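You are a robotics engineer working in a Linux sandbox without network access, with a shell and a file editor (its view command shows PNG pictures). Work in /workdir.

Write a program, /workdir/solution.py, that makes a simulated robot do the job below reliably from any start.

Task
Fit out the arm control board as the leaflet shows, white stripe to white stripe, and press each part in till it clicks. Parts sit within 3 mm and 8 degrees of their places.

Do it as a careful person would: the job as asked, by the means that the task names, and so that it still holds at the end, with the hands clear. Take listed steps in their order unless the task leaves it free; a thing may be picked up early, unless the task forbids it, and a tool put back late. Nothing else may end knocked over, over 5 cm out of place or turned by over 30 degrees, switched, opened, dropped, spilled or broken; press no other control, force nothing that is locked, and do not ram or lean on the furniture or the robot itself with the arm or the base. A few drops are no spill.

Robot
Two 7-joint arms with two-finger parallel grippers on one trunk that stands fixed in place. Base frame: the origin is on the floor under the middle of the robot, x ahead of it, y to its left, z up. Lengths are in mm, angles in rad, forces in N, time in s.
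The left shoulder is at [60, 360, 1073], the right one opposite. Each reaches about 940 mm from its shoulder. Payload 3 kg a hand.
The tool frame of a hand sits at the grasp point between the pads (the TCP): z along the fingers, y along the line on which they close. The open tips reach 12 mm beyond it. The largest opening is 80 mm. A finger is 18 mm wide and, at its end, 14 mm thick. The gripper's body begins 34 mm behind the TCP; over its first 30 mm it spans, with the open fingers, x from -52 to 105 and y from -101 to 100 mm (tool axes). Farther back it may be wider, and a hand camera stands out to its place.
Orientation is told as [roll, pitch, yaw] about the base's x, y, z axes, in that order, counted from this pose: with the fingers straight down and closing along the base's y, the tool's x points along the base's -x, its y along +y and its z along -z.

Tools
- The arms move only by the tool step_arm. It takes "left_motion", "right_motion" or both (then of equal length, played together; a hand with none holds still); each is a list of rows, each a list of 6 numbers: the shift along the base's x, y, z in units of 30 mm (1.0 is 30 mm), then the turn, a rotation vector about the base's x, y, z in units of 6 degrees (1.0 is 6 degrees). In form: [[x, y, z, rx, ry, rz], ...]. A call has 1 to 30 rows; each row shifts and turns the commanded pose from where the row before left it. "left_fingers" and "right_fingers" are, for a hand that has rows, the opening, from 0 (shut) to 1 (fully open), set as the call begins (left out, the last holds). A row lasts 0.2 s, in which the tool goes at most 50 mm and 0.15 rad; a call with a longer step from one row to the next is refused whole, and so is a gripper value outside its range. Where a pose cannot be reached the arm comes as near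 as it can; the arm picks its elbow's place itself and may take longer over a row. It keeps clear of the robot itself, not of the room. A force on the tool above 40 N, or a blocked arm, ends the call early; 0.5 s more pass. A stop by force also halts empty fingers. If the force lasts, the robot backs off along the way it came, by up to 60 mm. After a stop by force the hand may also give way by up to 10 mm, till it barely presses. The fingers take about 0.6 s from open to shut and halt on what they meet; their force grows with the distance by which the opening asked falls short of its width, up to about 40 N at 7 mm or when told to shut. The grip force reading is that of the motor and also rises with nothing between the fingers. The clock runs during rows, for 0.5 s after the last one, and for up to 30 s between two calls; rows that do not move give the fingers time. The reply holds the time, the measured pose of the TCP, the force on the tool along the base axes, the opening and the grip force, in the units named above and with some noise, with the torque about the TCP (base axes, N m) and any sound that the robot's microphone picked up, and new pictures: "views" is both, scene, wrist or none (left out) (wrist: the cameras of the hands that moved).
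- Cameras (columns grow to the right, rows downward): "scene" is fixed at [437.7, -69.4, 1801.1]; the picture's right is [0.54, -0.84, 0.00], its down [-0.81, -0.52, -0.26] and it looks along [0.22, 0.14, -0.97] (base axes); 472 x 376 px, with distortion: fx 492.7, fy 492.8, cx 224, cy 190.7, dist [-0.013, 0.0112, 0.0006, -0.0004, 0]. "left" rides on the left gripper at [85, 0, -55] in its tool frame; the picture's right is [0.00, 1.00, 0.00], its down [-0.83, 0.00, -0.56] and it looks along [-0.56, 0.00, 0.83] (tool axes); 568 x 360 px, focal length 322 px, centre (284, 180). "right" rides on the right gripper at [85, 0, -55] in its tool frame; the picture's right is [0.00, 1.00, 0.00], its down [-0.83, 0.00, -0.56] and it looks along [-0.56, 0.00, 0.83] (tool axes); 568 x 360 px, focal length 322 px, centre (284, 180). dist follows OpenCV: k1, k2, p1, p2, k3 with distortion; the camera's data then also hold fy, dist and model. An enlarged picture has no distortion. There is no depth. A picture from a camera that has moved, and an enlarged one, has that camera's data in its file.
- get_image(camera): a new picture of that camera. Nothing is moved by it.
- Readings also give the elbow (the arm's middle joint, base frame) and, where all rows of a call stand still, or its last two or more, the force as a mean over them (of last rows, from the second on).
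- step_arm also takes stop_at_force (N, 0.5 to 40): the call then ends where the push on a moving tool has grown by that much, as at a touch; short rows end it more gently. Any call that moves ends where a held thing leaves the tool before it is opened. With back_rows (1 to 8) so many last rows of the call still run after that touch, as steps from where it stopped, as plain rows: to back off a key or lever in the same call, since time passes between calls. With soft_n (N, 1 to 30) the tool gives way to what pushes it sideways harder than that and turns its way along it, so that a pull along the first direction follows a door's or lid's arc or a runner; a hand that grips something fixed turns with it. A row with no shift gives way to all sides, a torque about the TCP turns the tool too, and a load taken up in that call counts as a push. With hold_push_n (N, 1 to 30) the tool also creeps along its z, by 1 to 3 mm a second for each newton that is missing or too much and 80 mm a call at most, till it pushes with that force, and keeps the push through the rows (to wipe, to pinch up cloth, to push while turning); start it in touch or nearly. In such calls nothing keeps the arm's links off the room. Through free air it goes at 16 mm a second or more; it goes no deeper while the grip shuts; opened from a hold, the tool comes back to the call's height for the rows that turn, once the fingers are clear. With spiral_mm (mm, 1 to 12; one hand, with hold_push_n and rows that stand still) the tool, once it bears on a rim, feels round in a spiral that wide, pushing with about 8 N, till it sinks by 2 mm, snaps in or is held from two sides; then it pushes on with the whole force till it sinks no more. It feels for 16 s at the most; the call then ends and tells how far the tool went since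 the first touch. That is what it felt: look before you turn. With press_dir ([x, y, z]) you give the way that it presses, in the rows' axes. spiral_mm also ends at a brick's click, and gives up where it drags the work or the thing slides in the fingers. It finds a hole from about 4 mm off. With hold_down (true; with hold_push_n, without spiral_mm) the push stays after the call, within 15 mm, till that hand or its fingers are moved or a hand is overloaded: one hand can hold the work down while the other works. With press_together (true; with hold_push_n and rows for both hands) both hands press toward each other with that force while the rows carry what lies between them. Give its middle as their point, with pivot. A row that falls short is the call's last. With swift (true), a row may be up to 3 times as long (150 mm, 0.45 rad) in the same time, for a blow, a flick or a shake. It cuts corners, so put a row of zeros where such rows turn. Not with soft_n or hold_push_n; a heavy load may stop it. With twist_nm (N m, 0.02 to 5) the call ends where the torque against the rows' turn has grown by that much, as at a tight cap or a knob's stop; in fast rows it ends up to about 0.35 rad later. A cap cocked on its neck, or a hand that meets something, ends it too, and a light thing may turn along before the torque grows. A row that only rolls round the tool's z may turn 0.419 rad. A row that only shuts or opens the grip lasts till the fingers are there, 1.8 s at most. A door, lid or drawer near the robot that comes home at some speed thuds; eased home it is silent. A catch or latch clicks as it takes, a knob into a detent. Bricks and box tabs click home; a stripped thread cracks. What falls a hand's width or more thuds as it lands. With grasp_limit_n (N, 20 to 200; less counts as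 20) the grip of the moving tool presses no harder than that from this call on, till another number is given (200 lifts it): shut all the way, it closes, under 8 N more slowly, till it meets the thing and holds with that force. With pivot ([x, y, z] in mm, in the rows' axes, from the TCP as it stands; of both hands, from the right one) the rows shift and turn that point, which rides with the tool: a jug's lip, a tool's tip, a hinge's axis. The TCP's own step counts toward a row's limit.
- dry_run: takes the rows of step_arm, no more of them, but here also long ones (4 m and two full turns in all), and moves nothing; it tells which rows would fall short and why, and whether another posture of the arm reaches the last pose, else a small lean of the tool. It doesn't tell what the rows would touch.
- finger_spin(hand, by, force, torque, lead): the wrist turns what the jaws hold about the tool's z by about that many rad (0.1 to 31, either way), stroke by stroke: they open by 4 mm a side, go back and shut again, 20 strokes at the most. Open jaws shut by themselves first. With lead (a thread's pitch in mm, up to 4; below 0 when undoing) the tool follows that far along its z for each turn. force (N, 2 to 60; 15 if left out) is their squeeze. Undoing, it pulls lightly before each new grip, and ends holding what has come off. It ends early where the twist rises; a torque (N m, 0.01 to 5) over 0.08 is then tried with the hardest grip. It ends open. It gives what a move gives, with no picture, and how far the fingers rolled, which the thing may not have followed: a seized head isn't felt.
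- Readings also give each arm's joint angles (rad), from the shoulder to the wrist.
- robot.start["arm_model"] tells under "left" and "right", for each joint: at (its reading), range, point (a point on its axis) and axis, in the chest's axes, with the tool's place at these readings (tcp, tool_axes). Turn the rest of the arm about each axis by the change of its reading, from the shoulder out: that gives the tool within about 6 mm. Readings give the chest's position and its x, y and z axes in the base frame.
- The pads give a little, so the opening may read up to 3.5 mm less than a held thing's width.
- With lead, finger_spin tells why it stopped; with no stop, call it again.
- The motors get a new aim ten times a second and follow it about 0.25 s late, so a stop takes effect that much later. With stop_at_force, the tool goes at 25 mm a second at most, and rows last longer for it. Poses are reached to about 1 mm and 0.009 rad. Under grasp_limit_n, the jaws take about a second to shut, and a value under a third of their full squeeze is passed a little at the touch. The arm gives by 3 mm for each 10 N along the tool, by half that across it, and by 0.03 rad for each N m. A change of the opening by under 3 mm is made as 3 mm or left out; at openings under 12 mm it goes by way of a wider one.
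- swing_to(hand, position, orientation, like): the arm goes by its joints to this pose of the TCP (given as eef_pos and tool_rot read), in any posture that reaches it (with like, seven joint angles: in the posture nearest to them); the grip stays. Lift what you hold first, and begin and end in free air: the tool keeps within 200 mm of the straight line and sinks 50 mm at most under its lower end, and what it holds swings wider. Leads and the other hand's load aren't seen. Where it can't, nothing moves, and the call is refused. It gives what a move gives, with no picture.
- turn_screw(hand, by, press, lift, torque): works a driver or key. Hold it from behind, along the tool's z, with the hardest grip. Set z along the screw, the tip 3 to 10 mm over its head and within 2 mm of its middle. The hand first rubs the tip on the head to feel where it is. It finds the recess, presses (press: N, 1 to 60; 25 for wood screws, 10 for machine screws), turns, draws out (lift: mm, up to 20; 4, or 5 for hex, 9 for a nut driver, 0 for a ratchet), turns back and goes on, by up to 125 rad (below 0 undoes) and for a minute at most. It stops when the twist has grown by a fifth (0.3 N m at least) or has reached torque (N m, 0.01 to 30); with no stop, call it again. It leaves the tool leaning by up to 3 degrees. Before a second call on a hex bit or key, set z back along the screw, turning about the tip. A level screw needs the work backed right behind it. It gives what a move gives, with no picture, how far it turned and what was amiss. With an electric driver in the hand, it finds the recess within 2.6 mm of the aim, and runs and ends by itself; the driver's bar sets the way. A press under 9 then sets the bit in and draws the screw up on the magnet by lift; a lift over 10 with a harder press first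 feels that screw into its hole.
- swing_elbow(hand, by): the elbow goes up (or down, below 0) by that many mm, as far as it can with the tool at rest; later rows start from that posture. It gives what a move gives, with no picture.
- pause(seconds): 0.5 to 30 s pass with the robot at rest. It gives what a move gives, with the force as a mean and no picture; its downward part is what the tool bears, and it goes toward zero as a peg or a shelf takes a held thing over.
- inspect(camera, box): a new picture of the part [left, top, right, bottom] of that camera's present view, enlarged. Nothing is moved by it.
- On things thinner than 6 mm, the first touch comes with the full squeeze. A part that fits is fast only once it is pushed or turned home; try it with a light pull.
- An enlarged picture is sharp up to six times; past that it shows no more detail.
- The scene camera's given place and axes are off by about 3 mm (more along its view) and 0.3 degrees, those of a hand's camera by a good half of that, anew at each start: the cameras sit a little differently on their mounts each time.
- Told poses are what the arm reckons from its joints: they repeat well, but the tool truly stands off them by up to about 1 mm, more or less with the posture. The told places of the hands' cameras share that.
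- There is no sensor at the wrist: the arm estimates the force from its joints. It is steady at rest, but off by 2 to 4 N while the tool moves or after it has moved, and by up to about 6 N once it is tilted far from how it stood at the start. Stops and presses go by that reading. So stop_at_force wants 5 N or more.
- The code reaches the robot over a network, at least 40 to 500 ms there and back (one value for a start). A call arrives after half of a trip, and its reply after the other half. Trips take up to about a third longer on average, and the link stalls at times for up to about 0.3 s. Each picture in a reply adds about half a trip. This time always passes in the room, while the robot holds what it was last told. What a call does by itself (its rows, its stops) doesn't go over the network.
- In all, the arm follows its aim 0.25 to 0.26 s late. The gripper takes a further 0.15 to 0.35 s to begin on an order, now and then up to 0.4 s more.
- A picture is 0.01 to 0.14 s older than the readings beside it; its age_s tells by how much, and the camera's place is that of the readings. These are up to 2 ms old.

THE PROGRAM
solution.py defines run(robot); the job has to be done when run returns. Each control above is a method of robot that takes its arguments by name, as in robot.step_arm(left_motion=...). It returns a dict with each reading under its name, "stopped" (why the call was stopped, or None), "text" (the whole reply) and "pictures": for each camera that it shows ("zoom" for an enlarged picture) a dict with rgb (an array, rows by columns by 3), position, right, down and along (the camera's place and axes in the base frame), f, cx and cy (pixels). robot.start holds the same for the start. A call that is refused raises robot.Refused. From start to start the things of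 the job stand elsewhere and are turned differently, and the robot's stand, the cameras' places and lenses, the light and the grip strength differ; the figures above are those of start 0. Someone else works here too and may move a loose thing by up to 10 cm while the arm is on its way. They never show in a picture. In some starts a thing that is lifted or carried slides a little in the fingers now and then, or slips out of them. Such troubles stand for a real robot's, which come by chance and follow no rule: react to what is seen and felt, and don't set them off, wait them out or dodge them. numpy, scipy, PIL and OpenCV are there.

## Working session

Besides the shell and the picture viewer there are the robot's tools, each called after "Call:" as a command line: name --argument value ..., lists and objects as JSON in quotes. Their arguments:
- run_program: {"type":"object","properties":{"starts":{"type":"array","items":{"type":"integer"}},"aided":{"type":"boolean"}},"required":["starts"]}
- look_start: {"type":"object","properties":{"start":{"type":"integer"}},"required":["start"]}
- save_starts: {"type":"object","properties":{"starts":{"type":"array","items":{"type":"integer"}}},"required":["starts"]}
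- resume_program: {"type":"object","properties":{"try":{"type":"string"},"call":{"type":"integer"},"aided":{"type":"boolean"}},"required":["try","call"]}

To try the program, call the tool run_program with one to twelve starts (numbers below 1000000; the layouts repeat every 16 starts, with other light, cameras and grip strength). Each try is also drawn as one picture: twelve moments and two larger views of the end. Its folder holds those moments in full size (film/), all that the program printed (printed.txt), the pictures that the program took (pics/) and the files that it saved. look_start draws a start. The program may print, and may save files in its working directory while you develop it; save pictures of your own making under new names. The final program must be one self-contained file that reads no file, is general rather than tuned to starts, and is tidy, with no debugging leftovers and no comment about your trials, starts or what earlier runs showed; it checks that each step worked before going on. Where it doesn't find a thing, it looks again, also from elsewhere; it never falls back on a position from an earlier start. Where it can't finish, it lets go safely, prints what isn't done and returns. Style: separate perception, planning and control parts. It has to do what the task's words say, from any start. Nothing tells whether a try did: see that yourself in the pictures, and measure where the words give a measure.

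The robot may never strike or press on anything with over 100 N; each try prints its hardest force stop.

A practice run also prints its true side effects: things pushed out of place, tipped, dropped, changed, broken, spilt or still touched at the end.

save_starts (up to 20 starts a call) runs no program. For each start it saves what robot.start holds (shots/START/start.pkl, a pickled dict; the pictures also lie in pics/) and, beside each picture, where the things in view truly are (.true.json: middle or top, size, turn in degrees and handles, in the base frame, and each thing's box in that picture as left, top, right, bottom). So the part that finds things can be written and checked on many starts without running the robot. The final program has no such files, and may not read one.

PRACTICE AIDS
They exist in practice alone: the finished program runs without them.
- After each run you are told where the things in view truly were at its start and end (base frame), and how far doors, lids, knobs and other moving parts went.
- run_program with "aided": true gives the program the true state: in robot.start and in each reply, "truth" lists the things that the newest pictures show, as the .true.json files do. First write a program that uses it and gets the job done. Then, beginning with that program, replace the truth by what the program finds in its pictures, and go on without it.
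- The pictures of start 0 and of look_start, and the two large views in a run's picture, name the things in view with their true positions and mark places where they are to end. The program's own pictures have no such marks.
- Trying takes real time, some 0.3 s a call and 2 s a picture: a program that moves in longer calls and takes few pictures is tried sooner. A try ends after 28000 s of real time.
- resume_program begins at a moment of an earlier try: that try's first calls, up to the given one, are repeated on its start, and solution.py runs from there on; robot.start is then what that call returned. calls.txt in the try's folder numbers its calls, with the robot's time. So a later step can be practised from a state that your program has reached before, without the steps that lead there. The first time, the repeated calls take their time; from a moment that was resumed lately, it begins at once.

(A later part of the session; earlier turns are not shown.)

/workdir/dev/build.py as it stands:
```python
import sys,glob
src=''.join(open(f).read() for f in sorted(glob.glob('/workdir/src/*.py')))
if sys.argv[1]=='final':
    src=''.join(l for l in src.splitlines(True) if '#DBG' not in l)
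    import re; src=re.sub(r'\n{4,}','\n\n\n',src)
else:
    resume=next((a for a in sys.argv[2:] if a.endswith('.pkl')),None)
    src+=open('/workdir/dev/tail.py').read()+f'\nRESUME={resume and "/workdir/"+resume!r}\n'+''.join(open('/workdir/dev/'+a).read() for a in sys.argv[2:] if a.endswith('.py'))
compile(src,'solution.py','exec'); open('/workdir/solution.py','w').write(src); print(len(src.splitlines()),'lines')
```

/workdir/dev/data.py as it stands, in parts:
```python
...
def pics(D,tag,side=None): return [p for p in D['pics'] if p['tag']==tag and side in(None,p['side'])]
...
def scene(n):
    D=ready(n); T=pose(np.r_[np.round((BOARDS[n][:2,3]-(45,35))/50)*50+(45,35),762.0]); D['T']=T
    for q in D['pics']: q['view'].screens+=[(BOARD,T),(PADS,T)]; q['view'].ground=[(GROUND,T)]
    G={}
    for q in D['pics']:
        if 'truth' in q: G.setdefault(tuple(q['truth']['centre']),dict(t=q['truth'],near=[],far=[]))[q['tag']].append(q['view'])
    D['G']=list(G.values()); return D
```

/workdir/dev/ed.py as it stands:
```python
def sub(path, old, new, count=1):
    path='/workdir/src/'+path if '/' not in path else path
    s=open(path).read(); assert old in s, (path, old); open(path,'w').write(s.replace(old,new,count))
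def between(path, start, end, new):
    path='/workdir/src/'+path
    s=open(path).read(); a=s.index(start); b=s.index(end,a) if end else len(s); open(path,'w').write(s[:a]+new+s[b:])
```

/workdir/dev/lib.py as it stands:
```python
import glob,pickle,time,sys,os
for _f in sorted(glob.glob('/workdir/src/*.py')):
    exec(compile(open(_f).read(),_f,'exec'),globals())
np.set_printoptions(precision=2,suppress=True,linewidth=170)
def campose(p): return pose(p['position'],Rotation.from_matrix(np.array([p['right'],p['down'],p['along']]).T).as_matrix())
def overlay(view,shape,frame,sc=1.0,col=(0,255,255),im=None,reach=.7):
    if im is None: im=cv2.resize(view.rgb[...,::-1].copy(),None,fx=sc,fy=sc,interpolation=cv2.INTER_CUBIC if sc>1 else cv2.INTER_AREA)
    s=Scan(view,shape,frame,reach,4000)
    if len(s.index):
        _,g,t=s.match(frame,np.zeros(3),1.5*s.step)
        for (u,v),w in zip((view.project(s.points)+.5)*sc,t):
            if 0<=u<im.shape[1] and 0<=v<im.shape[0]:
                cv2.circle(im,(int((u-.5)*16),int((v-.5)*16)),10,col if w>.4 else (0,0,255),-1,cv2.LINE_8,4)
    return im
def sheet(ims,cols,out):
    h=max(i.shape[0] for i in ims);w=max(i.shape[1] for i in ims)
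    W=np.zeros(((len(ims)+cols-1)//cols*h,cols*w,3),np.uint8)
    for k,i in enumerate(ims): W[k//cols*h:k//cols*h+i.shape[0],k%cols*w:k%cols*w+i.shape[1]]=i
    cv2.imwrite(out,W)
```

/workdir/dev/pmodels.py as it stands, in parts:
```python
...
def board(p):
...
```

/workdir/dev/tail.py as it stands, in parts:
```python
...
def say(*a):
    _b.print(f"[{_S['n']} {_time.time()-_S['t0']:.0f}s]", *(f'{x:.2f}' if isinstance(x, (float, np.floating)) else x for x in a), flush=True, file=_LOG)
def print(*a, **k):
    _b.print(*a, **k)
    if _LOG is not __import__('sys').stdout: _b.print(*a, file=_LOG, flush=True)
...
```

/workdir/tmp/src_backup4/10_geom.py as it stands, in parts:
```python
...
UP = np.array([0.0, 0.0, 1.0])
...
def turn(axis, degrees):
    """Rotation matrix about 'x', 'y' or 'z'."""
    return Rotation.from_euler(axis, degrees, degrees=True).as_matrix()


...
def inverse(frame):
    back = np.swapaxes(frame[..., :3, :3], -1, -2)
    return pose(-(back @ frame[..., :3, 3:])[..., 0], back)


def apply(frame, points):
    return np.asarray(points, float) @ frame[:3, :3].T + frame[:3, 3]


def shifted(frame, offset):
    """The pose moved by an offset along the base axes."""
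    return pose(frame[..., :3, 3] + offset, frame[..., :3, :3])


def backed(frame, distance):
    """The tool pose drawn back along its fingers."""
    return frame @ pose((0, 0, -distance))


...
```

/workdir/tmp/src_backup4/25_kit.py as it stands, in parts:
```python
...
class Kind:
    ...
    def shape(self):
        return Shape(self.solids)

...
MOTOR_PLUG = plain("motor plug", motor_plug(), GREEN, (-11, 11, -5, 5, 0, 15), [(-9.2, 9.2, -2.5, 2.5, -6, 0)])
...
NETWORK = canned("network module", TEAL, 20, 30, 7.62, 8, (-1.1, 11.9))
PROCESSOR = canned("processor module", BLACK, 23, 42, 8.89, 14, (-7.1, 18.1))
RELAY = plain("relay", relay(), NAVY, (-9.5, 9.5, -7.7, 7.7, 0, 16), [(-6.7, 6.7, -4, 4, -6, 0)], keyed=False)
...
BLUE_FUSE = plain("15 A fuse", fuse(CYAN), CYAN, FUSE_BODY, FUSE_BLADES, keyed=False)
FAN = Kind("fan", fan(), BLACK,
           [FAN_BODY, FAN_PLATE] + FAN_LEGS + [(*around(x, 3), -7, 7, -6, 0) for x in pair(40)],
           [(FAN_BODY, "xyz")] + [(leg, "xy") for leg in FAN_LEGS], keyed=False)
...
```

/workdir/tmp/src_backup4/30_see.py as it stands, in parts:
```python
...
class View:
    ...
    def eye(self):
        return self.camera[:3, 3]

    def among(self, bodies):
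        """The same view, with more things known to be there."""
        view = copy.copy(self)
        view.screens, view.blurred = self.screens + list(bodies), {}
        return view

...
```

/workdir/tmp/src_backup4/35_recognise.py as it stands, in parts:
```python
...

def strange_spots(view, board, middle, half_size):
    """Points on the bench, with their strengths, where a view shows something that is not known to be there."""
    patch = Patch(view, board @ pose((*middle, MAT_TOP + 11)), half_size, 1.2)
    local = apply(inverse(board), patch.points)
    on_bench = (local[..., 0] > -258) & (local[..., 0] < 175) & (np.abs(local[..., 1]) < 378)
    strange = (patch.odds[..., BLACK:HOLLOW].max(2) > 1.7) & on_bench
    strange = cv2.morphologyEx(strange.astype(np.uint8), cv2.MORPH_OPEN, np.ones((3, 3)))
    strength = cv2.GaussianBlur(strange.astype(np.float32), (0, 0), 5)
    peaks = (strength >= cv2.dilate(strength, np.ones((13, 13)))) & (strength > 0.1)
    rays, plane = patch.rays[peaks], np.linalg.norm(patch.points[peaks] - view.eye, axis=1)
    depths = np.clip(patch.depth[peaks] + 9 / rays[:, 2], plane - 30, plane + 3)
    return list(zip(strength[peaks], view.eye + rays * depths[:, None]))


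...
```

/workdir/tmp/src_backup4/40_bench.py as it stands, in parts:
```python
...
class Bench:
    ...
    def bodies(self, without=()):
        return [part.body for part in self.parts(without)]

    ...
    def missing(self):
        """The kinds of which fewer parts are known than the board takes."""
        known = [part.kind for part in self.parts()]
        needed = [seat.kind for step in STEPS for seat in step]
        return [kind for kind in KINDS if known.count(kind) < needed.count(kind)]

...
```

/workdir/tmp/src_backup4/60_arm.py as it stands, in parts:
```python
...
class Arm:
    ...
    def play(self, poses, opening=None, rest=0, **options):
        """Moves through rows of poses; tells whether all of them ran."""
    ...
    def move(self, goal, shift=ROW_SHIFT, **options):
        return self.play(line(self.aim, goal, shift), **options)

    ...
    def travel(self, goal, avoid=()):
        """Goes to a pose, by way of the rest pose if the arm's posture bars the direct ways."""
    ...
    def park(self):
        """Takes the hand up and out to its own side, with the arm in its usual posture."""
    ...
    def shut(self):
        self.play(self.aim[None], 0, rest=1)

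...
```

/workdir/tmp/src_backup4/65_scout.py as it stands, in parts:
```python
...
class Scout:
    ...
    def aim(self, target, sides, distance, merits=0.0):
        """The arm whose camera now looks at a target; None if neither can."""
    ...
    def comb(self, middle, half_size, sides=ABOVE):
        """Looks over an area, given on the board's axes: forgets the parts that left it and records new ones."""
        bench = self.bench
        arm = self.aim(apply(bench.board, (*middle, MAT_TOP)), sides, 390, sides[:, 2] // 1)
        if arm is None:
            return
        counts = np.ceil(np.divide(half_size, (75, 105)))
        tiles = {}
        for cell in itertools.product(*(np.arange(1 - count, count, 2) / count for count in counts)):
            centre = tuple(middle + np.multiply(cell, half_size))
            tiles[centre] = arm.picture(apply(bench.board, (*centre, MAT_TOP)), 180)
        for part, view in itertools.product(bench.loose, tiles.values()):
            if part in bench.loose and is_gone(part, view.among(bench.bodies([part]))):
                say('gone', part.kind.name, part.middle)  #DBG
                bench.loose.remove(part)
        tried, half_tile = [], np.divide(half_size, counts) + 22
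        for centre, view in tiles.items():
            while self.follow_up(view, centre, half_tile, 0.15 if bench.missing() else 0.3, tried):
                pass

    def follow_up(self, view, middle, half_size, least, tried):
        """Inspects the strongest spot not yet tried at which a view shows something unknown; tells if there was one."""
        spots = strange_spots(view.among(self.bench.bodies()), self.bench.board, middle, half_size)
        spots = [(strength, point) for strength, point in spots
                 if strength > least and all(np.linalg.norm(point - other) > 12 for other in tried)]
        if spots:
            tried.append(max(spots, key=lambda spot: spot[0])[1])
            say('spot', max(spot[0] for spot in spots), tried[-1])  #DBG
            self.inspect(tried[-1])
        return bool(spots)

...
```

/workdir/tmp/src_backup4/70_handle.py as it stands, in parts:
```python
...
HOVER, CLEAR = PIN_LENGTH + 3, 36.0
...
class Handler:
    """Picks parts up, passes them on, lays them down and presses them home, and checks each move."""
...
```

View /workdir/tmp/v.png

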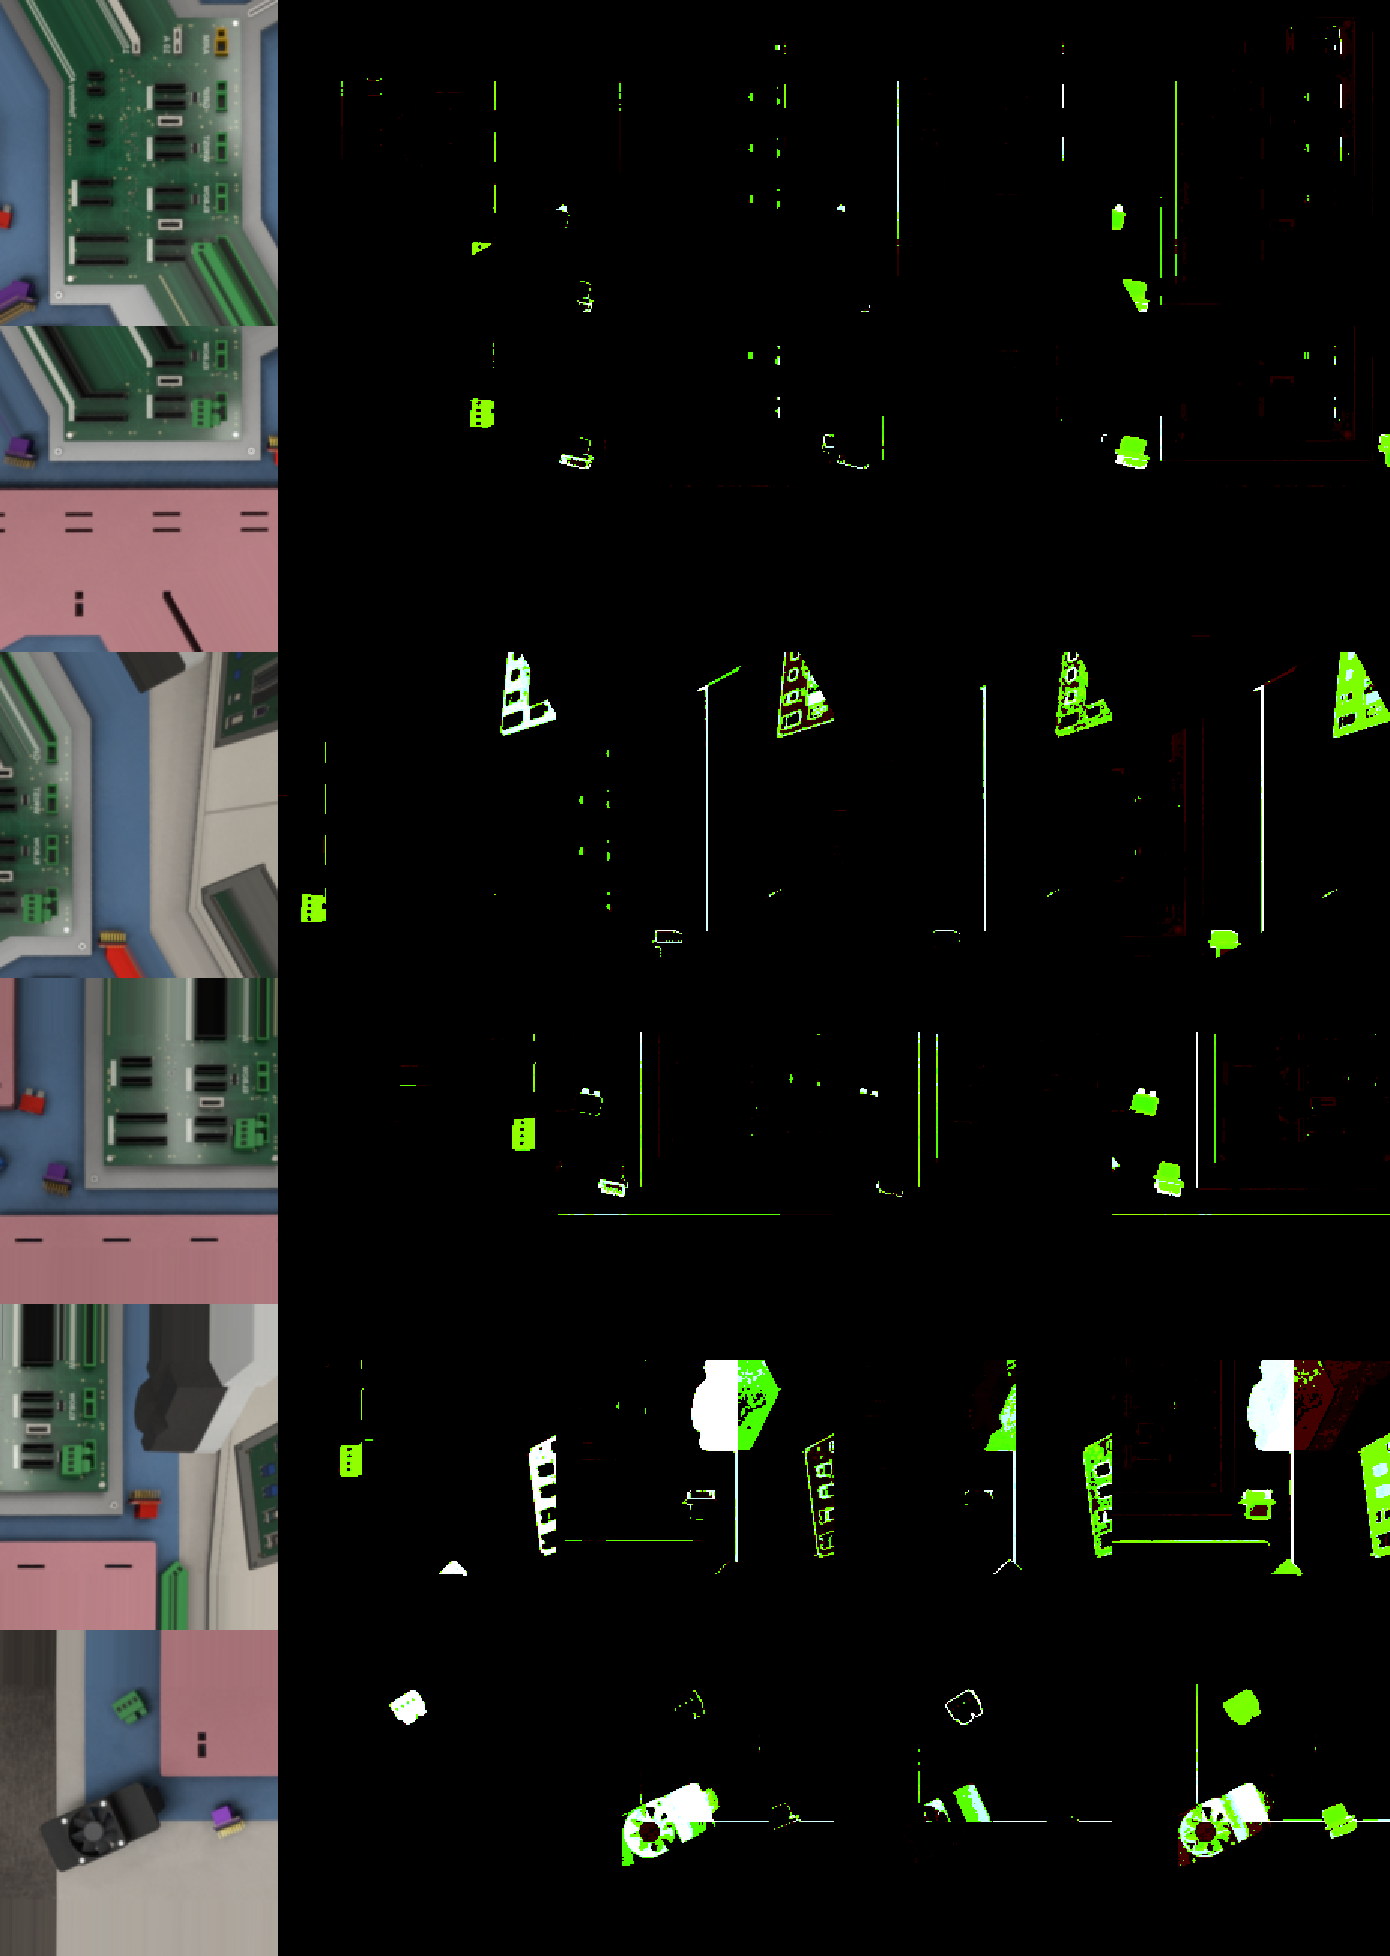

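```bash
cd /workdir/dev; export OPENBLAS_NUM_THREADS=1; cat data.py; python - <<'E'
from ed import *
sub('35_recognise.py','''def strange_spots(view, board, middle, half_size):
    """Points on the bench, with their strengths, where a view shows something that is not known to be there."""
''','''def strange_spots(view, board, middle, half_size, sought=()):
    """Points on the bench, with their strengths, where a view shows something that is not known to be there.

    The colours of the sought kinds count even where they might be mere print or shade.
    """
''')
sub('35_recognise.py','''    strange = (patch.odds[..., BLACK:HOLLOW].max(2) > 1.7) & on_bench
    strange = cv2.morphologyEx(strange.astype(np.uint8), cv2.MORPH_OPEN, np.ones((3, 3)))
''','''    strange = patch.odds[..., BLACK:HOLLOW].max(2) > 1.7
    for kind in sought:
        strange |= patch.odds[..., kind.shape.colours[:-1]].max(2) > 0.55
    strange = cv2.morphologyEx((strange & on_bench).astype(np.uint8), cv2.MORPH_OPEN, np.ones((3, 3)))
''')
E
```

```text
from lib import *
def load(n):
    D=pickle.load(open(f'/workdir/data/s{n}.pkl','rb'))
    for p in D['pics']: p['rgb']=cv2.imdecode(p['rgb'],1)
    return D
def mkview(p,pal=None):
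    return View(p,p['camera'],pal,[(hand_shape(round(o)),t) for o,t in p['hands']])
def pics(D,tag,side=None): return [p for p in D['pics'] if p['tag']==tag and side in(None,p['side'])]
def pals(D): return {s:white_balance(pics(D,'wide',s)[0]['rgb']) for s in('left','right')}
def calibrate(D,P):
    """corrects every camera pose in D by the fingers"""
    for s in('left','right'):
        vs=[View(q,inverse(q['hands'][0][1])@q['camera'],P[s]) for q in pics(D,'finger',s)[:2]]
        r=fit(finger_shape(80),np.eye(4),vs,reaches=(7,3,1.2,.6),doubt=(2,2,3,.15,.15,.15),slack=.02)
        for q in D['pics']:
            if q['side']==s:
                t=q['hands'][0][1]; q['camera']=t@inverse(r.pose)@inverse(t)@q['camera']
        D['cal',s]=r
def ready(n):
    D=load(n);P=pals(D);calibrate(D,P)
    for q in D['pics']: q['view']=mkview(q,P[q['side']])
    D['P']=P
    return D
BOARDS=pickle.load(open('/workdir/data/boards.pkl','rb'))
def scene(n):
    D=ready(n); T=pose(np.r_[np.round((BOARDS[n][:2,3]-(45,35))/50)*50+(45,35),762.0]); D['T']=T
    for q in D['pics']: q['view'].screens+=[(BOARD,T),(PADS,T)]; q['view'].ground=[(GROUND,T)]
    G={}
    for q in D['pics']:
        if 'truth' in q: G.setdefault(tuple(q['truth']['centre']),dict(t=q['truth'],near=[],far=[]))[q['tag']].append(q['view'])
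    D['G']=list(G.values()); return D
```

```bash
cd /workdir/dev; export OPENBLAS_NUM_THREADS=1; cat > x7.py <<'E'
from data import *
import collections
for n in range(16):
    D=scene(n); T=D['T']; C=np.array([t['centre'] for t in D['truth'] if max(t['size'])<100]); R=np.array([max(t['size'])/2+22 for t in D['truth'] if max(t['size'])<100])
    out=collections.defaultdict(list)
    for q in pics(D,'tile'):
        v=q['view']; ray=v.camera[:3,:3]@np.r_[(v.size/2-v.centre)/v.focal,1]; c=v.eye+(752-v.eye[2])/ray[2]*ray
        m=apply(inverse(T),c)[:2]
        for k in (None,MOTOR_PLUG,NETWORK,PROCESSOR,FAN,RELAY,BLUE_FUSE):
            for s,p in strange_spots(v,T,m,(95,120),[k] if k else []):
                l=apply(inverse(T),p)
                if s>.15 and (np.linalg.norm(C[:,:2]-p[:2],axis=1)>R).all() and l[0]<135: out[k and k.name[:5]].append((round(float(s),2),int(l[0]),int(l[1])))
    print(n,{k:(len(v),sorted(v)[::-1][:3]) for k,v in out.items()},flush=True)
E
python x7.py
```

```text
0 {'motor': (1, [(0.15, 49, 85)])}
1 {}
2 {}
3 {}
4 {}
5 {'netwo': (1, [(0.15, 51, -83)]), 'proce': (1, [(0.15, 51, -83)])}
6 {'netwo': (2, [(0.16, 51, -82), (0.16, 51, -83)]), 'proce': (2, [(0.16, 51, -82), (0.16, 51, -83)])}
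7 {'motor': (3, [(0.42, -132, 379), (0.23, -105, 379), (0.17, -210, 379)]), 'netwo': (3, [(0.42, -132, 379), (0.23, -105, 379), (0.17, -210, 379)]), 'proce': (3, [(0.42, -132, 379), (0.23, -105, 379), (0.17, -210, 379)]), 'fan': (3, [(0.42, -132, 379), (0.23, -105, 379), (0.17, -210, 379)]), 'relay': (3, [(0.42, -132, 379), (0.23, -105, 379), (0.17, -210, 379)]), '15 A ': (3, [(0.42, -132, 379), (0.23, -105, 379), (0.17, -210, 379)])}
8 {'motor': (7, [(0.24, -85, 45), (0.24, -85, 44), (0.24, -85, 43)]), 'netwo': (7, [(0.24, -85, 45), (0.24, -85, 44), (0.24, -85, 43)]), 'proce': (7, [(0.24, -85, 45), (0.24, -85, 44), (0.24, -85, 43)]), 'fan': (7, [(0.24, -85, 45), (0.24, -85, 44), (0.24, -85, 43)]), 'relay': (7, [(0.24, -85, 45), (0.24, -85, 44), (0.24, -85, 43)]), '15 A ': (7, [(0.24, -85, 45), (0.24, -85, 44), (0.24, -85, 43)])}
9 {'motor': (1, [(0.84, -233, -13)]), 'netwo': (1, [(0.84, -233, -13)]), 'proce': (1, [(0.84, -233, -13)]), 'fan': (1, [(0.84, -233, -13)]), 'relay': (1, [(0.84, -233, -13)]), '15 A ': (1, [(0.84, -233, -13)])}
10 {'motor': (1, [(0.15, 51, -42)]), 'netwo': (1, [(0.22, 48, -82)]), 'proce': (1, [(0.22, 48, -82)])}
11 {'netwo': (1, [(0.16, 51, -82)]), 'proce': (1, [(0.16, 51, -82)])}
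12 {}
13 {'motor': (8, [(0.28, -3, -45), (0.22, 10, -83), (0.22, 9, -83)]), 'netwo': (9, [(0.28, -3, -45), (0.22, 10, -83), (0.22, 9, -83)]), 'proce': (9, [(0.28, -3, -45), (0.22, 10, -83), (0.22, 9, -83)]), 'fan': (8, [(0.28, -3, -45), (0.22, 10, -83), (0.22, 9, -83)]), 'relay': (8, [(0.28, -3, -45), (0.22, 10, -83), (0.22, 9, -83)]), '15 A ': (8, [(0.28, -3, -45), (0.22, 10, -83), (0.22, 9, -83)])}
14 {'motor': (44, [(0.25, -61, 379), (0.25, -62, 379), (0.25, -64, 379)]), 'netwo': (44, [(0.25, -61, 379), (0.25, -62, 379), (0.25, -64, 379)]), 'proce': (44, [(0.25, -61, 379), (0.25, -62, 379), (0.25, -64, 379)]), 'fan': (44, [(0.25, -61, 379), (0.25, -62, 379), (0.25, -64, 379)]), 'relay': (44, [(0.25, -61, 379), (0.25, -62, 379), (0.25, -64, 379)]), '15 A ': (44, [(0.25, -61, 379), (0.25, -62, 379), (0.25, -64, 379)])}
15 {}
```

```bash
cd /workdir/dev; export OPENBLAS_NUM_THREADS=1; python - <<'E'
from ed import *
sub('65_scout.py','''        for centre, view in tiles.items():
            while self.follow_up(view, centre, half_tile, 0.15 if bench.missing() else 0.3, tried):
                pass

    def follow_up(self, view, middle, half_size, least, tried):
        """Inspects the strongest spot not yet tried at which a view shows something unknown; tells if there was one."""
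        spots = strange_spots(view.among(self.bench.bodies()), self.bench.board, middle, half_size)
''','''        for keen, (centre, view) in itertools.product((False, True), tiles.items()):
            while self.follow_up(view, centre, half_tile, 0.15 if bench.missing() else 0.3, tried, keen):
                pass

    def follow_up(self, view, middle, half_size, least, tried, keen=False):
        """Inspects the strongest spot not yet tried at which a view shows something unknown; tells if there was one."""
        sought = self.bench.missing() if keen else ()
        spots = strange_spots(view.among(self.bench.bodies()), self.bench.board, middle, half_size, sought)
''')
sub('65_scout.py',"say('spot', max(","say('spot', keen, max(")
E
cat > dropper.py <<'E'

_insert0 = Handler.insert
_dropped = set()
def _insert(self, arm, seat, home):
    key = (seat.x, seat.y)
    if key not in _dropped:
        _dropped.add(key)
        rng = np.random.default_rng(int(abs(self.bench.board[0, 3] * 1e4)) + 1000 * len(_dropped))
        hard = seat.kind in (NETWORK, PROCESSOR, FAN)
        if hard or rng.uniform() < DROP_SHARE:
            arm.other.park()
            t = rng.uniform() ** 2
            station = apply(self.bench.board, (-70, 0, 110))
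            at = shifted(home, CLEAR * UP); off = (station - at[:3, 3]) * t + np.r_[rng.normal(0, 8, 2), 3]
            at = shifted(at, off); at[:3, :3] = turn('z', rng.normal(0, 25) * (0.3 + t)) @ at[:3, :3]
            if arm.travel(at @ inverse(arm.held.pose)):
                arm.play(arm.aim[None], arm.opening + 16, rest=3)
                arm.move(backed(arm.aim, 25), 8)
                arm.shut()
                say('DROPPED', seat.kind.name, 'from', apply(inverse(self.bench.board), at[:3, 3]))
                return False
    return _insert0(self, arm, seat, home)
Handler.insert = _insert
DROP_SHARE = 0.6
E
cd ..; python dev/build.py dev dropper.py; cat dev/brief.py; cat dev/seg.sh
```

```text
2581 lines
import sys,re,glob
for pat in sys.argv[1:]:
  for d in sorted(glob.glob('/workdir/runs/'+pat+'*')):
    L=open(d+'/log.txt').read().splitlines(); print('==',d.split('/')[-1]); row=''; last=None
    for l in L:
        n=re.match(r'\[(\d+) ',l); b=re.sub(r'^\[\d+ \d+s\] *','',l); n=n[1] if n else ''
        if b.startswith('PICK'): m=re.match(r'PICK (\w)\w+ (.*?) \[.*cost (\S+) (aside)? *area (\d+)',b); row+=f" {n}:pick{m[1].upper()}({m[2][:6]},{float(m[3]):.1f}{',aside' if m[4] else ''})"
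        elif b.startswith('PASS'): row+=f' pass{float(b.split()[2]):.1f}'
        elif b.startswith('PUT'): row+=' down'
        elif b.startswith('INSERT'): row+=' ins'+b.split()[1][0].upper(); last=None
        elif b.startswith('push'): v=re.findall(r'-?\d+\.?\d*',b); row+=f' {float(v[5]):.0f}'
        elif b.startswith('seated'): print(row,'seated' if ' 0deg' in b or ' 1deg' in b or ' 2deg' in b else b[:130]); row=''
        elif b.startswith('>>'):
            if b!='>> None | heard: snap': row+=f' [{n} {b[3:120]}]'
        elif b.startswith('examine') or b.startswith('confirm'):
            m=re.search(r'sup (\S+) like (\S+).*moved \[(.*?)\] (\d+)deg',b); v=[float(x) for x in m[3].split()]; dist=sum(x*x for x in v)**.5
            if dist>2.5 or int(m[4])>6 or float(m[1])<.45: row+=f' <{n} {b[:4]} sup{m[1]} like{m[2]} d{dist:.1f} {m[4]}deg>'
        elif b.startswith(('gone',)): row+=f' <{n} {b}>'
        elif not n or b.startswith('END'): print(row,'!!',l[:200]); row=''
awk -v a=$2 -v b=$3 '{n=$1; gsub(/\[/,"",n)} n+0>=a && n+0<=b || (n+0==0 && p){print; p=1; next} {p=0}' /workdir/runs/$1/log.txt | cut -c1-${4:-200}
```

Call:
run_program --starts '[64,49,50,51,52,53]' --aided true

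```text
start 64: the program ran to its end; ended at 3402 s after 2124 calls; force stops 1, the hardest at 46 N; side effects: none; picture: runs/031_start64/film.png
truly, at the start (base frame, mm): stepper driver middle [587.0, 150.0, 750.0], turned -78.0 degrees; motor plug middle [506.0, 241.0, 747.0], turned -32.0 degrees; stepper driver middle [474.0, 180.0, 750.0], turned -15.0 degrees; motor plug middle [823.0, 209.0, 747.0], turned -44.0 degrees; stepper driver middle [797.0, 148.0, 750.0], turned 91.0 degrees; motor plug middle [671.0, 308.0, 747.0], turned -6.0 degrees; stepper driver middle [584.0, 332.0, 750.0], turned -111.0 degrees; motor plug middle [482.0, 74.0, 747.0], turned -88.0 degrees; arming plug middle [833.0, -234.0, 747.0], turned -102.0 degrees; blade fuse middle [566.0, 84.0, 744.0], turned -167.0 degrees; blade fuse middle [550.0, -71.0, 744.0], turned 11.0 degrees; plug-in relay middle [507.0, 35.0, 754.0], turned -89.0 degrees; plug-in relay middle [531.0, 135.0, 750.0], turned 137.0 degrees; processor module middle [498.0, -70.0, 750.0], turned -78.0 degrees; network module middle [609.0, -256.0, 750.0], turned 99.0 degrees; cooling fan middle [490.0, 330.0, 762.0], turned 156.0 degrees
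truly, at the end (base frame, mm): stepper driver middle [709.0, -7.0, 774.0], turned -90.0 degrees; motor plug middle [749.0, 33.0, 773.0], turned -90.0 degrees; stepper driver middle [709.0, 113.0, 774.0], turned -90.0 degrees; motor plug middle [749.0, -7.0, 773.0], turned -90.0 degrees; stepper driver middle [709.0, 33.0, 774.0], turned -90.0 degrees; motor plug middle [749.0, 73.0, 773.0], turned -90.0 degrees; stepper driver middle [709.0, 73.0, 774.0], turned -90.0 degrees; motor plug middle [749.0, 113.0, 773.0], turned -90.0 degrees; arming plug middle [749.0, -49.0, 778.0], turned -90.0 degrees; blade fuse middle [715.0, -49.0, 772.0], turned -90.0 degrees; blade fuse middle [683.0, -49.0, 772.0], turned -90.0 degrees; plug-in relay middle [651.0, -17.0, 773.0], turned 90.0 degrees; plug-in relay middle [651.0, 23.0, 773.0], turned 90.0 degrees; processor module middle [655.0, 113.0, 771.0], turned -90.0 degrees; network module middle [651.0, 68.0, 770.0], turned -90.0 degrees; cooling fan middle [709.0, 53.0, 783.0], turned 90.0 degrees
motor plug at (54, 78) on the board: the motor plug slipped from the fingers
motor plug at (54, 38) on the board: the motor plug slipped from the fingers
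motor plug at (54, -2) on the board: the other hand did not close on the part
motor plug at (54, -2) on the board: the motor plug slipped from the fingers
motor plug at (54, -2) on the board: the arm was stopped on its way
motor plug at (54, -2) on the board: the motor plug slipped from the fingers
motor plug at (54, -42) on the board: the motor plug slipped from the fingers
purple stepper driver at (14, 78) on the board: the purple stepper driver slipped from the fingers
purple stepper driver at (14, 38) on the board: the purple stepper driver slipped from the fingers
red stepper driver at (14, -2) on the board: the arm was stopped on its way
purple stepper driver at (14, -42) on the board: the purple stepper driver slipped from the fingers
processor module at (-40, 78) on the board: the processor module slipped from the fingers
processor module at (-40, 78) on the board: the fingers did not close on the part
network module at (-44, 33) on the board: the network module slipped from the fingers
relay at (-44, -52) on the board: the relay slipped from the fingers
10 A fuse at (20, -84) on the board: the 10 A fuse slipped from the fingers
15 A fuse at (-12, -84) on the board: the 15 A fuse slipped from the fingers
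fan at (14, 18) on the board: the fan slipped from the fingers
arming plug at (54, -84) on the board: the arm was stopped on its way
arming plug at (54, -84) on the board: the arming plug slipped from the fingers

start 49: the program ran to its end; ended at 2776 s after 1760 calls; force stops 0; side effects: none; picture: runs/031_start49/film.png
truly, at the start (base frame, mm): stepper driver middle [567.0, 124.0, 750.0], turned -144.0 degrees; motor plug middle [809.0, 308.0, 747.0], turned -37.0 degrees; stepper driver middle [505.0, 219.0, 750.0], turned 26.0 degrees; motor plug middle [508.0, 312.0, 747.0], turned 39.0 degrees; stepper driver middle [798.0, 148.0, 753.0], turned 15.0 degrees; motor plug middle [584.0, -38.0, 747.0], turned -139.0 degrees; stepper driver middle [513.0, -50.0, 750.0], turned -169.0 degrees; motor plug middle [762.0, 326.0, 747.0], turned 13.0 degrees; arming plug middle [703.0, -252.0, 747.0], turned -127.0 degrees; blade fuse middle [616.0, -237.0, 744.0], turned -170.0 degrees; blade fuse middle [614.0, 62.0, 752.0], turned 7.0 degrees; plug-in relay middle [767.0, -262.0, 750.0], turned 162.0 degrees; plug-in relay middle [781.0, -31.0, 758.0], turned -149.0 degrees; processor module middle [491.0, 132.0, 750.0], turned -62.0 degrees; network module middle [723.0, 170.0, 752.0], turned -82.0 degrees; cooling fan middle [672.0, 327.0, 763.0], turned 164.0 degrees
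truly, at the end (base frame, mm): stepper driver middle [709.0, 113.0, 774.0], turned -90.0 degrees; motor plug middle [749.0, 113.0, 773.0], turned -90.0 degrees; stepper driver middle [709.0, 73.0, 774.0], turned -90.0 degrees; motor plug middle [749.0, 73.0, 773.0], turned -90.0 degrees; stepper driver middle [709.0, 33.0, 774.0], turned -90.0 degrees; motor plug middle [749.0, -7.0, 773.0], turned -90.0 degrees; stepper driver middle [709.0, -7.0, 774.0], turned -90.0 degrees; motor plug middle [749.0, 33.0, 773.0], turned -90.0 degrees; arming plug middle [749.0, -49.0, 778.0], turned -90.0 degrees; blade fuse middle [715.0, -49.0, 772.0], turned 90.0 degrees; blade fuse middle [683.0, -49.0, 772.0], turned 90.0 degrees; plug-in relay middle [651.0, 23.0, 774.0], turned 90.0 degrees; plug-in relay middle [651.0, -17.0, 773.0], turned -91.0 degrees; processor module middle [655.0, 113.0, 771.0], turned -90.0 degrees; network module middle [651.0, 68.0, 771.0], turned -90.0 degrees; cooling fan middle [709.0, 53.0, 783.0], turned 90.0 degrees
motor plug at (54, 78) on the board: the motor plug slipped from the fingers
purple stepper driver at (14, 78) on the board: the purple stepper driver slipped from the fingers
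purple stepper driver at (14, 38) on the board: the purple stepper driver slipped from the fingers
red stepper driver at (14, -2) on the board: the red stepper driver slipped from the fingers
purple stepper driver at (14, -42) on the board: the purple stepper driver slipped from the fingers
processor module at (-40, 78) on the board: the processor module slipped from the fingers
network module at (-44, 33) on the board: the network module slipped from the fingers
relay at (-44, -12) on the board: the relay slipped from the fingers
relay at (-44, -52) on the board: the relay slipped from the fingers
10 A fuse at (20, -84) on the board: the 10 A fuse slipped from the fingers
15 A fuse at (-12, -84) on the board: the 15 A fuse slipped from the fingers
fan at (14, 18) on the board: the fan slipped from the fingers
arming plug at (54, -84) on the board: the part did not click

start 50: the program ran to its end; ended at 2362 s after 1307 calls; force stops 0; side effects: none; picture: runs/031_start50/film.png
truly, at the start (base frame, mm): stepper driver middle [400.0, 222.0, 750.0], turned -10.0 degrees; motor plug middle [617.0, 373.0, 745.0], turned -175.0 degrees; stepper driver middle [504.0, 318.0, 750.0], turned -82.0 degrees; motor plug middle [393.0, 303.0, 747.0], turned -174.0 degrees; stepper driver middle [662.0, 171.0, 752.0], turned 94.0 degrees; motor plug middle [382.0, 77.0, 747.0], turned -128.0 degrees; stepper driver middle [568.0, 329.0, 750.0], turned -19.0 degrees; motor plug middle [642.0, 308.0, 747.0], turned 4.0 degrees; arming plug middle [587.0, -95.0, 751.0], turned 47.0 degrees; blade fuse middle [476.0, 105.0, 744.0], turned -73.0 degrees; blade fuse middle [396.0, -199.0, 744.0], turned 32.0 degrees; plug-in relay middle [570.0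, -244.0, 750.0], turned 32.0 degrees; plug-in relay middle [509.0, 4.0, 758.0], turned 99.0 degrees; processor module middle [720.0, -16.0, 750.0], turned -154.0 degrees; network module middle [466.0, -63.0, 750.0], turned 43.0 degrees; cooling fan middle [375.0, -102.0, 762.0], turned -120.0 degrees
truly, at the end (base frame, mm): stepper driver middle [609.0, 113.0, 774.0], turned -90.0 degrees; motor plug middle [649.0, 113.0, 773.0], turned -90.0 degrees; stepper driver middle [609.0, -7.0, 774.0], turned -90.0 degrees; motor plug middle [649.0, -7.0, 773.0], turned -90.0 degrees; stepper driver middle [609.0, 33.0, 774.0], turned -90.0 degrees; motor plug middle [649.0, 73.0, 773.0], turned -90.0 degrees; stepper driver middle [609.0, 73.0, 774.0], turned -90.0 degrees; motor plug middle [649.0, 33.0, 773.0], turned -90.0 degrees; arming plug middle [481.0, -163.0, 761.0], turned 48.0 degrees; blade fuse middle [615.0, -48.0, 772.0], turned 90.0 degrees; blade fuse middle [589.0, -21.0, 764.0], turned 176.0 degrees; plug-in relay middle [551.0, 23.0, 774.0], turned 90.0 degrees; plug-in relay middle [551.0, -17.0, 773.0], turned 90.0 degrees; processor module middle [555.0, 113.0, 770.0], turned -90.0 degrees; network module middle [551.0, 68.0, 770.0], turned -90.0 degrees; cooling fan middle [375.0, -102.0, 762.0], turned -120.0 degrees
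motor plug at (54, 38) on the board: the motor plug slipped from the fingers
motor plug at (54, -42) on the board: the fingers did not close on the part
motor plug at (54, -42) on the board: the motor plug slipped from the fingers
purple stepper driver at (14, 78) on the board: the purple stepper driver slipped from the fingers
red stepper driver at (14, -2) on the board: the red stepper driver slipped from the fingers
processor module at (-40, 78) on the board: the processor module slipped from the fingers
network module at (-44, 33) on the board: the network module slipped from the fingers
relay at (-44, -52) on the board: the relay slipped from the fingers
15 A fuse at (-12, -84) on the board: the 15 A fuse slipped from the fingers
15 A fuse at (-12, -84) on the board: no such part can be grasped
15 A fuse at (-12, -84) on the board: no such part can be grasped
Not done: 15 A fuse at (-12, -84) on the board
Not done: fan at (14, 18) on the board
Not done: arming plug at (54, -84) on the board

start 51: the program ran to its end; ended at 2475 s after 1671 calls; force stops 0; side effects: none; picture: runs/031_start51/film.png
truly, at the start (base frame, mm): stepper driver middle [377.0, -58.0, 750.0], turned 107.0 degrees; motor plug middle [596.0, 164.0, 751.0], turned 0.0 degrees; stepper driver middle [442.0, -26.0, 753.0], turned -170.0 degrees; motor plug middle [460.0, 68.0, 755.0], turned -180.0 degrees; stepper driver middle [327.0, 145.0, 750.0], turned 173.0 degrees; motor plug middle [651.0, 326.0, 747.0], turned -55.0 degrees; stepper driver middle [604.0, 316.0, 750.0], turned -103.0 degrees; motor plug middle [397.0, 311.0, 747.0], turned 33.0 degrees; arming plug middle [348.0, -187.0, 747.0], turned -25.0 degrees; blade fuse middle [524.0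, -85.0, 752.0], turned 152.0 degrees; blade fuse middle [422.0, 19.0, 744.0], turned -51.0 degrees; plug-in relay middle [574.0, -96.0, 754.0], turned 148.0 degrees; plug-in relay middle [397.0, 108.0, 750.0], turned -52.0 degrees; processor module middle [590.0, -267.0, 750.0], turned -170.0 degrees; network module middle [477.0, -264.0, 750.0], turned -118.0 degrees; cooling fan middle [467.0, 138.0, 766.0], turned -118.0 degrees
truly, at the end (base frame, mm): stepper driver middle [559.0, 73.0, 774.0], turned -90.0 degrees; motor plug middle [599.0, 113.0, 773.0], turned -90.0 degrees; stepper driver middle [559.0, 113.0, 774.0], turned -90.0 degrees; motor plug middle [599.0, -6.0, 773.0], turned -90.0 degrees; stepper driver middle [559.0, 33.0, 774.0], turned -90.0 degrees; motor plug middle [599.0, 74.0, 773.0], turned -90.0 degrees; stepper driver middle [559.0, -7.0, 774.0], turned -90.0 degrees; motor plug middle [599.0, 33.0, 773.0], turned -90.0 degrees; arming plug middle [348.0, -187.0, 747.0], turned -25.0 degrees; blade fuse middle [524.0, -85.0, 752.0], turned 152.0 degrees; blade fuse middle [433.0, 47.0, 744.0], turned -69.0 degrees; plug-in relay middle [574.0, -96.0, 754.0], turned 148.0 degrees; plug-in relay middle [397.0, 108.0, 750.0], turned -52.0 degrees; processor module middle [511.0, 113.0, 774.0], turned -90.0 degrees; network module middle [501.0, 68.0, 771.0], turned -90.0 degrees; cooling fan middle [430.0, 240.0, 777.0], turned -90.0 degrees
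motor plug at (54, -2) on the board: the motor plug slipped from the fingers
motor plug at (54, -42) on the board: the motor plug slipped from the fingers
purple stepper driver at (14, 78) on the board: the purple stepper driver slipped from the fingers
purple stepper driver at (14, 38) on the board: the purple stepper driver slipped from the fingers
red stepper driver at (14, -2) on the board: the red stepper driver slipped from the fingers
processor module at (-40, 78) on the board: the processor module slipped from the fingers
processor module at (-40, 78) on the board: no such part was found
network module at (-44, 33) on the board: the network module slipped from the fingers
processor module at (-40, 78) on the board: no such part was found
Not done: processor module at (-40, 78) on the board
Not done: relay at (-44, -12) on the board
Not done: relay at (-44, -52) on the board
Not done: 10 A fuse at (20, -84) on the board
Not done: 15 A fuse at (-12, -84) on the board
Not done: fan at (14, 18) on the board
Not done: arming plug at (54, -84) on the board

start 52: the program ran to its end; ended at 2723 s after 1729 calls; force stops 1, the hardest at 40 N; side effects: none; picture: runs/031_start52/film.png
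truly, at the start (base frame, mm): stepper driver middle [748.0, 14.0, 750.0], turned 36.0 degrees; motor plug middle [771.0, 120.0, 747.0], turned -106.0 degrees; stepper driver middle [558.0, -56.0, 756.0], turned 23.0 degrees; motor plug middle [726.0, 112.0, 752.0], turned -23.0 degrees; stepper driver middle [542.0, -101.0, 750.0], turned 153.0 degrees; motor plug middle [735.0, 264.0, 747.0], turned 142.0 degrees; stepper driver middle [428.0, -59.0, 750.0], turned -147.0 degrees; motor plug middle [535.0, 28.0, 747.0], turned -95.0 degrees; arming plug middle [753.0, -124.0, 747.0], turned -20.0 degrees; blade fuse middle [510.0, -130.0, 744.0], turned -78.0 degrees; blade fuse middle [437.0, -255.0, 744.0], turned 79.0 degrees; plug-in relay middle [472.0, -128.0, 750.0], turned 161.0 degrees; plug-in relay middle [728.0, -70.0, 758.0], turned -80.0 degrees; processor module middle [630.0, -322.0, 749.0], turned -31.0 degrees; network module middle [589.0, 120.0, 752.0], turned 75.0 degrees; cooling fan middle [446.0, 88.0, 762.0], turned 167.0 degrees
truly, at the end (base frame, mm): stepper driver middle [659.0, -57.0, 774.0], turned -90.0 degrees; motor plug middle [699.0, 23.0, 773.0], turned -90.0 degrees; stepper driver middle [659.0, 23.0, 774.0], turned -90.0 degrees; motor plug middle [699.0, -56.0, 773.0], turned -90.0 degrees; stepper driver middle [659.0, -17.0, 774.0], turned -90.0 degrees; motor plug middle [699.0, -16.0, 773.0], turned -90.0 degrees; stepper driver middle [659.0, 63.0, 774.0], turned -90.0 degrees; motor plug middle [699.0, 64.0, 773.0], turned -90.0 degrees; arming plug middle [699.0, -99.0, 778.0], turned -90.0 degrees; blade fuse middle [665.0, -99.0, 772.0], turned -90.0 degrees; blade fuse middle [633.0, -99.0, 772.0], turned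 -90.0 degrees; plug-in relay middle [601.0, -27.0, 773.0], turned -90.0 degrees; plug-in relay middle [601.0, -67.0, 773.0], turned 90.0 degrees; processor module middle [605.0, 63.0, 770.0], turned -90.0 degrees; network module middle [601.0, 18.0, 770.0], turned -90.0 degrees; cooling fan middle [659.0, 3.0, 783.0], turned -90.0 degrees
motor plug at (54, 38) on the board: the motor plug slipped from the fingers
purple stepper driver at (14, 38) on the board: the purple stepper driver slipped from the fingers
red stepper driver at (14, -2) on the board: the red stepper driver slipped from the fingers
processor module at (-40, 78) on the board: the processor module slipped from the fingers
network module at (-44, 33) on the board: the network module slipped from the fingers
relay at (-44, -12) on the board: the relay slipped from the fingers
10 A fuse at (20, -84) on the board: the 10 A fuse slipped from the fingers
15 A fuse at (-12, -84) on the board: the 15 A fuse slipped from the fingers
fan at (14, 18) on the board: the fan slipped from the fingers
arming plug at (54, -84) on the board: the arming plug slipped from the fingers

start 53: the program ran to its end; ended at 2952 s after 1798 calls; force stops 0; side effects: none; picture: runs/031_start53/film.png
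truly, at the start (base frame, mm): stepper driver middle [750.0, 391.0, 749.0], turned 146.0 degrees; motor plug middle [638.0, 361.0, 747.0], turned -156.0 degrees; stepper driver middle [575.0, 14.0, 750.0], turned -160.0 degrees; motor plug middle [839.0, 337.0, 746.0], turned 11.0 degrees; stepper driver middle [576.0, 176.0, 750.0], turned -178.0 degrees; motor plug middle [478.0, 121.0, 747.0], turned -28.0 degrees; stepper driver middle [482.0, 198.0, 750.0], turned 81.0 degrees; motor plug middle [486.0, 346.0, 747.0], turned 125.0 degrees; arming plug middle [788.0, 11.0, 752.0], turned 154.0 degrees; blade fuse middle [544.0, -30.0, 744.0], turned -154.0 degrees; blade fuse middle [476.0, -90.0, 744.0], turned -41.0 degrees; plug-in relay middle [792.0, 206.0, 752.0], turned -64.0 degrees; plug-in relay middle [704.0, -202.0, 750.0], turned 162.0 degrees; network module middle [654.0, -188.0, 753.0], turned -13.0 degrees; cooling fan middle [535.0, 85.0, 770.0], turned -90.0 degrees; blue roller middle [590.0, -372.0, 759.0], turned 0.0 degrees
truly, at the end (base frame, mm): stepper driver middle [709.0, 43.0, 774.0], turned -90.0 degrees; motor plug middle [749.0, 84.0, 773.0], turned -90.0 degrees; stepper driver middle [709.0, 163.0, 774.0], turned -90.0 degrees; motor plug middle [749.0, 123.0, 773.0], turned -90.0 degrees; stepper driver middle [709.0, 83.0, 774.0], turned -90.0 degrees; motor plug middle [749.0, 43.0, 773.0], turned -90.0 degrees; stepper driver middle [709.0, 123.0, 774.0], turned -90.0 degrees; motor plug middle [749.0, 163.0, 773.0], turned -90.0 degrees; arming plug middle [749.0, 1.0, 778.0], turned -90.0 degrees; blade fuse middle [715.0, 2.0, 772.0], turned 90.0 degrees; blade fuse middle [683.0, 1.0, 772.0], turned -90.0 degrees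; plug-in relay middle [651.0, 33.0, 773.0], turned 90.0 degrees; plug-in relay middle [651.0, 73.0, 774.0], turned 90.0 degrees; processor module middle [655.0, 163.0, 770.0], turned -90.0 degrees; network module middle [651.0, 118.0, 770.0], turned -90.0 degrees; cooling fan middle [709.0, 103.0, 783.0], turned -90.0 degrees
motor plug at (54, 78) on the board: the motor plug slipped from the fingers
purple stepper driver at (14, 78) on the board: the purple stepper driver slipped from the fingers
purple stepper driver at (14, 38) on the board: the purple stepper driver slipped from the fingers
red stepper driver at (14, -2) on the board: the red stepper driver slipped from the fingers
purple stepper driver at (14, -42) on the board: the purple stepper driver slipped from the fingers
processor module at (-40, 78) on the board: the processor module slipped from the fingers
network module at (-44, 33) on the board: the network module slipped from the fingers
relay at (-44, -12) on the board: the relay slipped from the fingers
relay at (-44, -52) on the board: the relay slipped from the fingers
15 A fuse at (-12, -84) on the board: the 15 A fuse slipped from the fingers
15 A fuse at (-12, -84) on the board: the fingers did not close on the part
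15 A fuse at (-12, -84) on the board: the fingers did not close on the part
fan at (14, 18) on the board: the fan slipped from the fingers
arming plug at (54, -84) on the board: the arming plug slipped from the fingers
```

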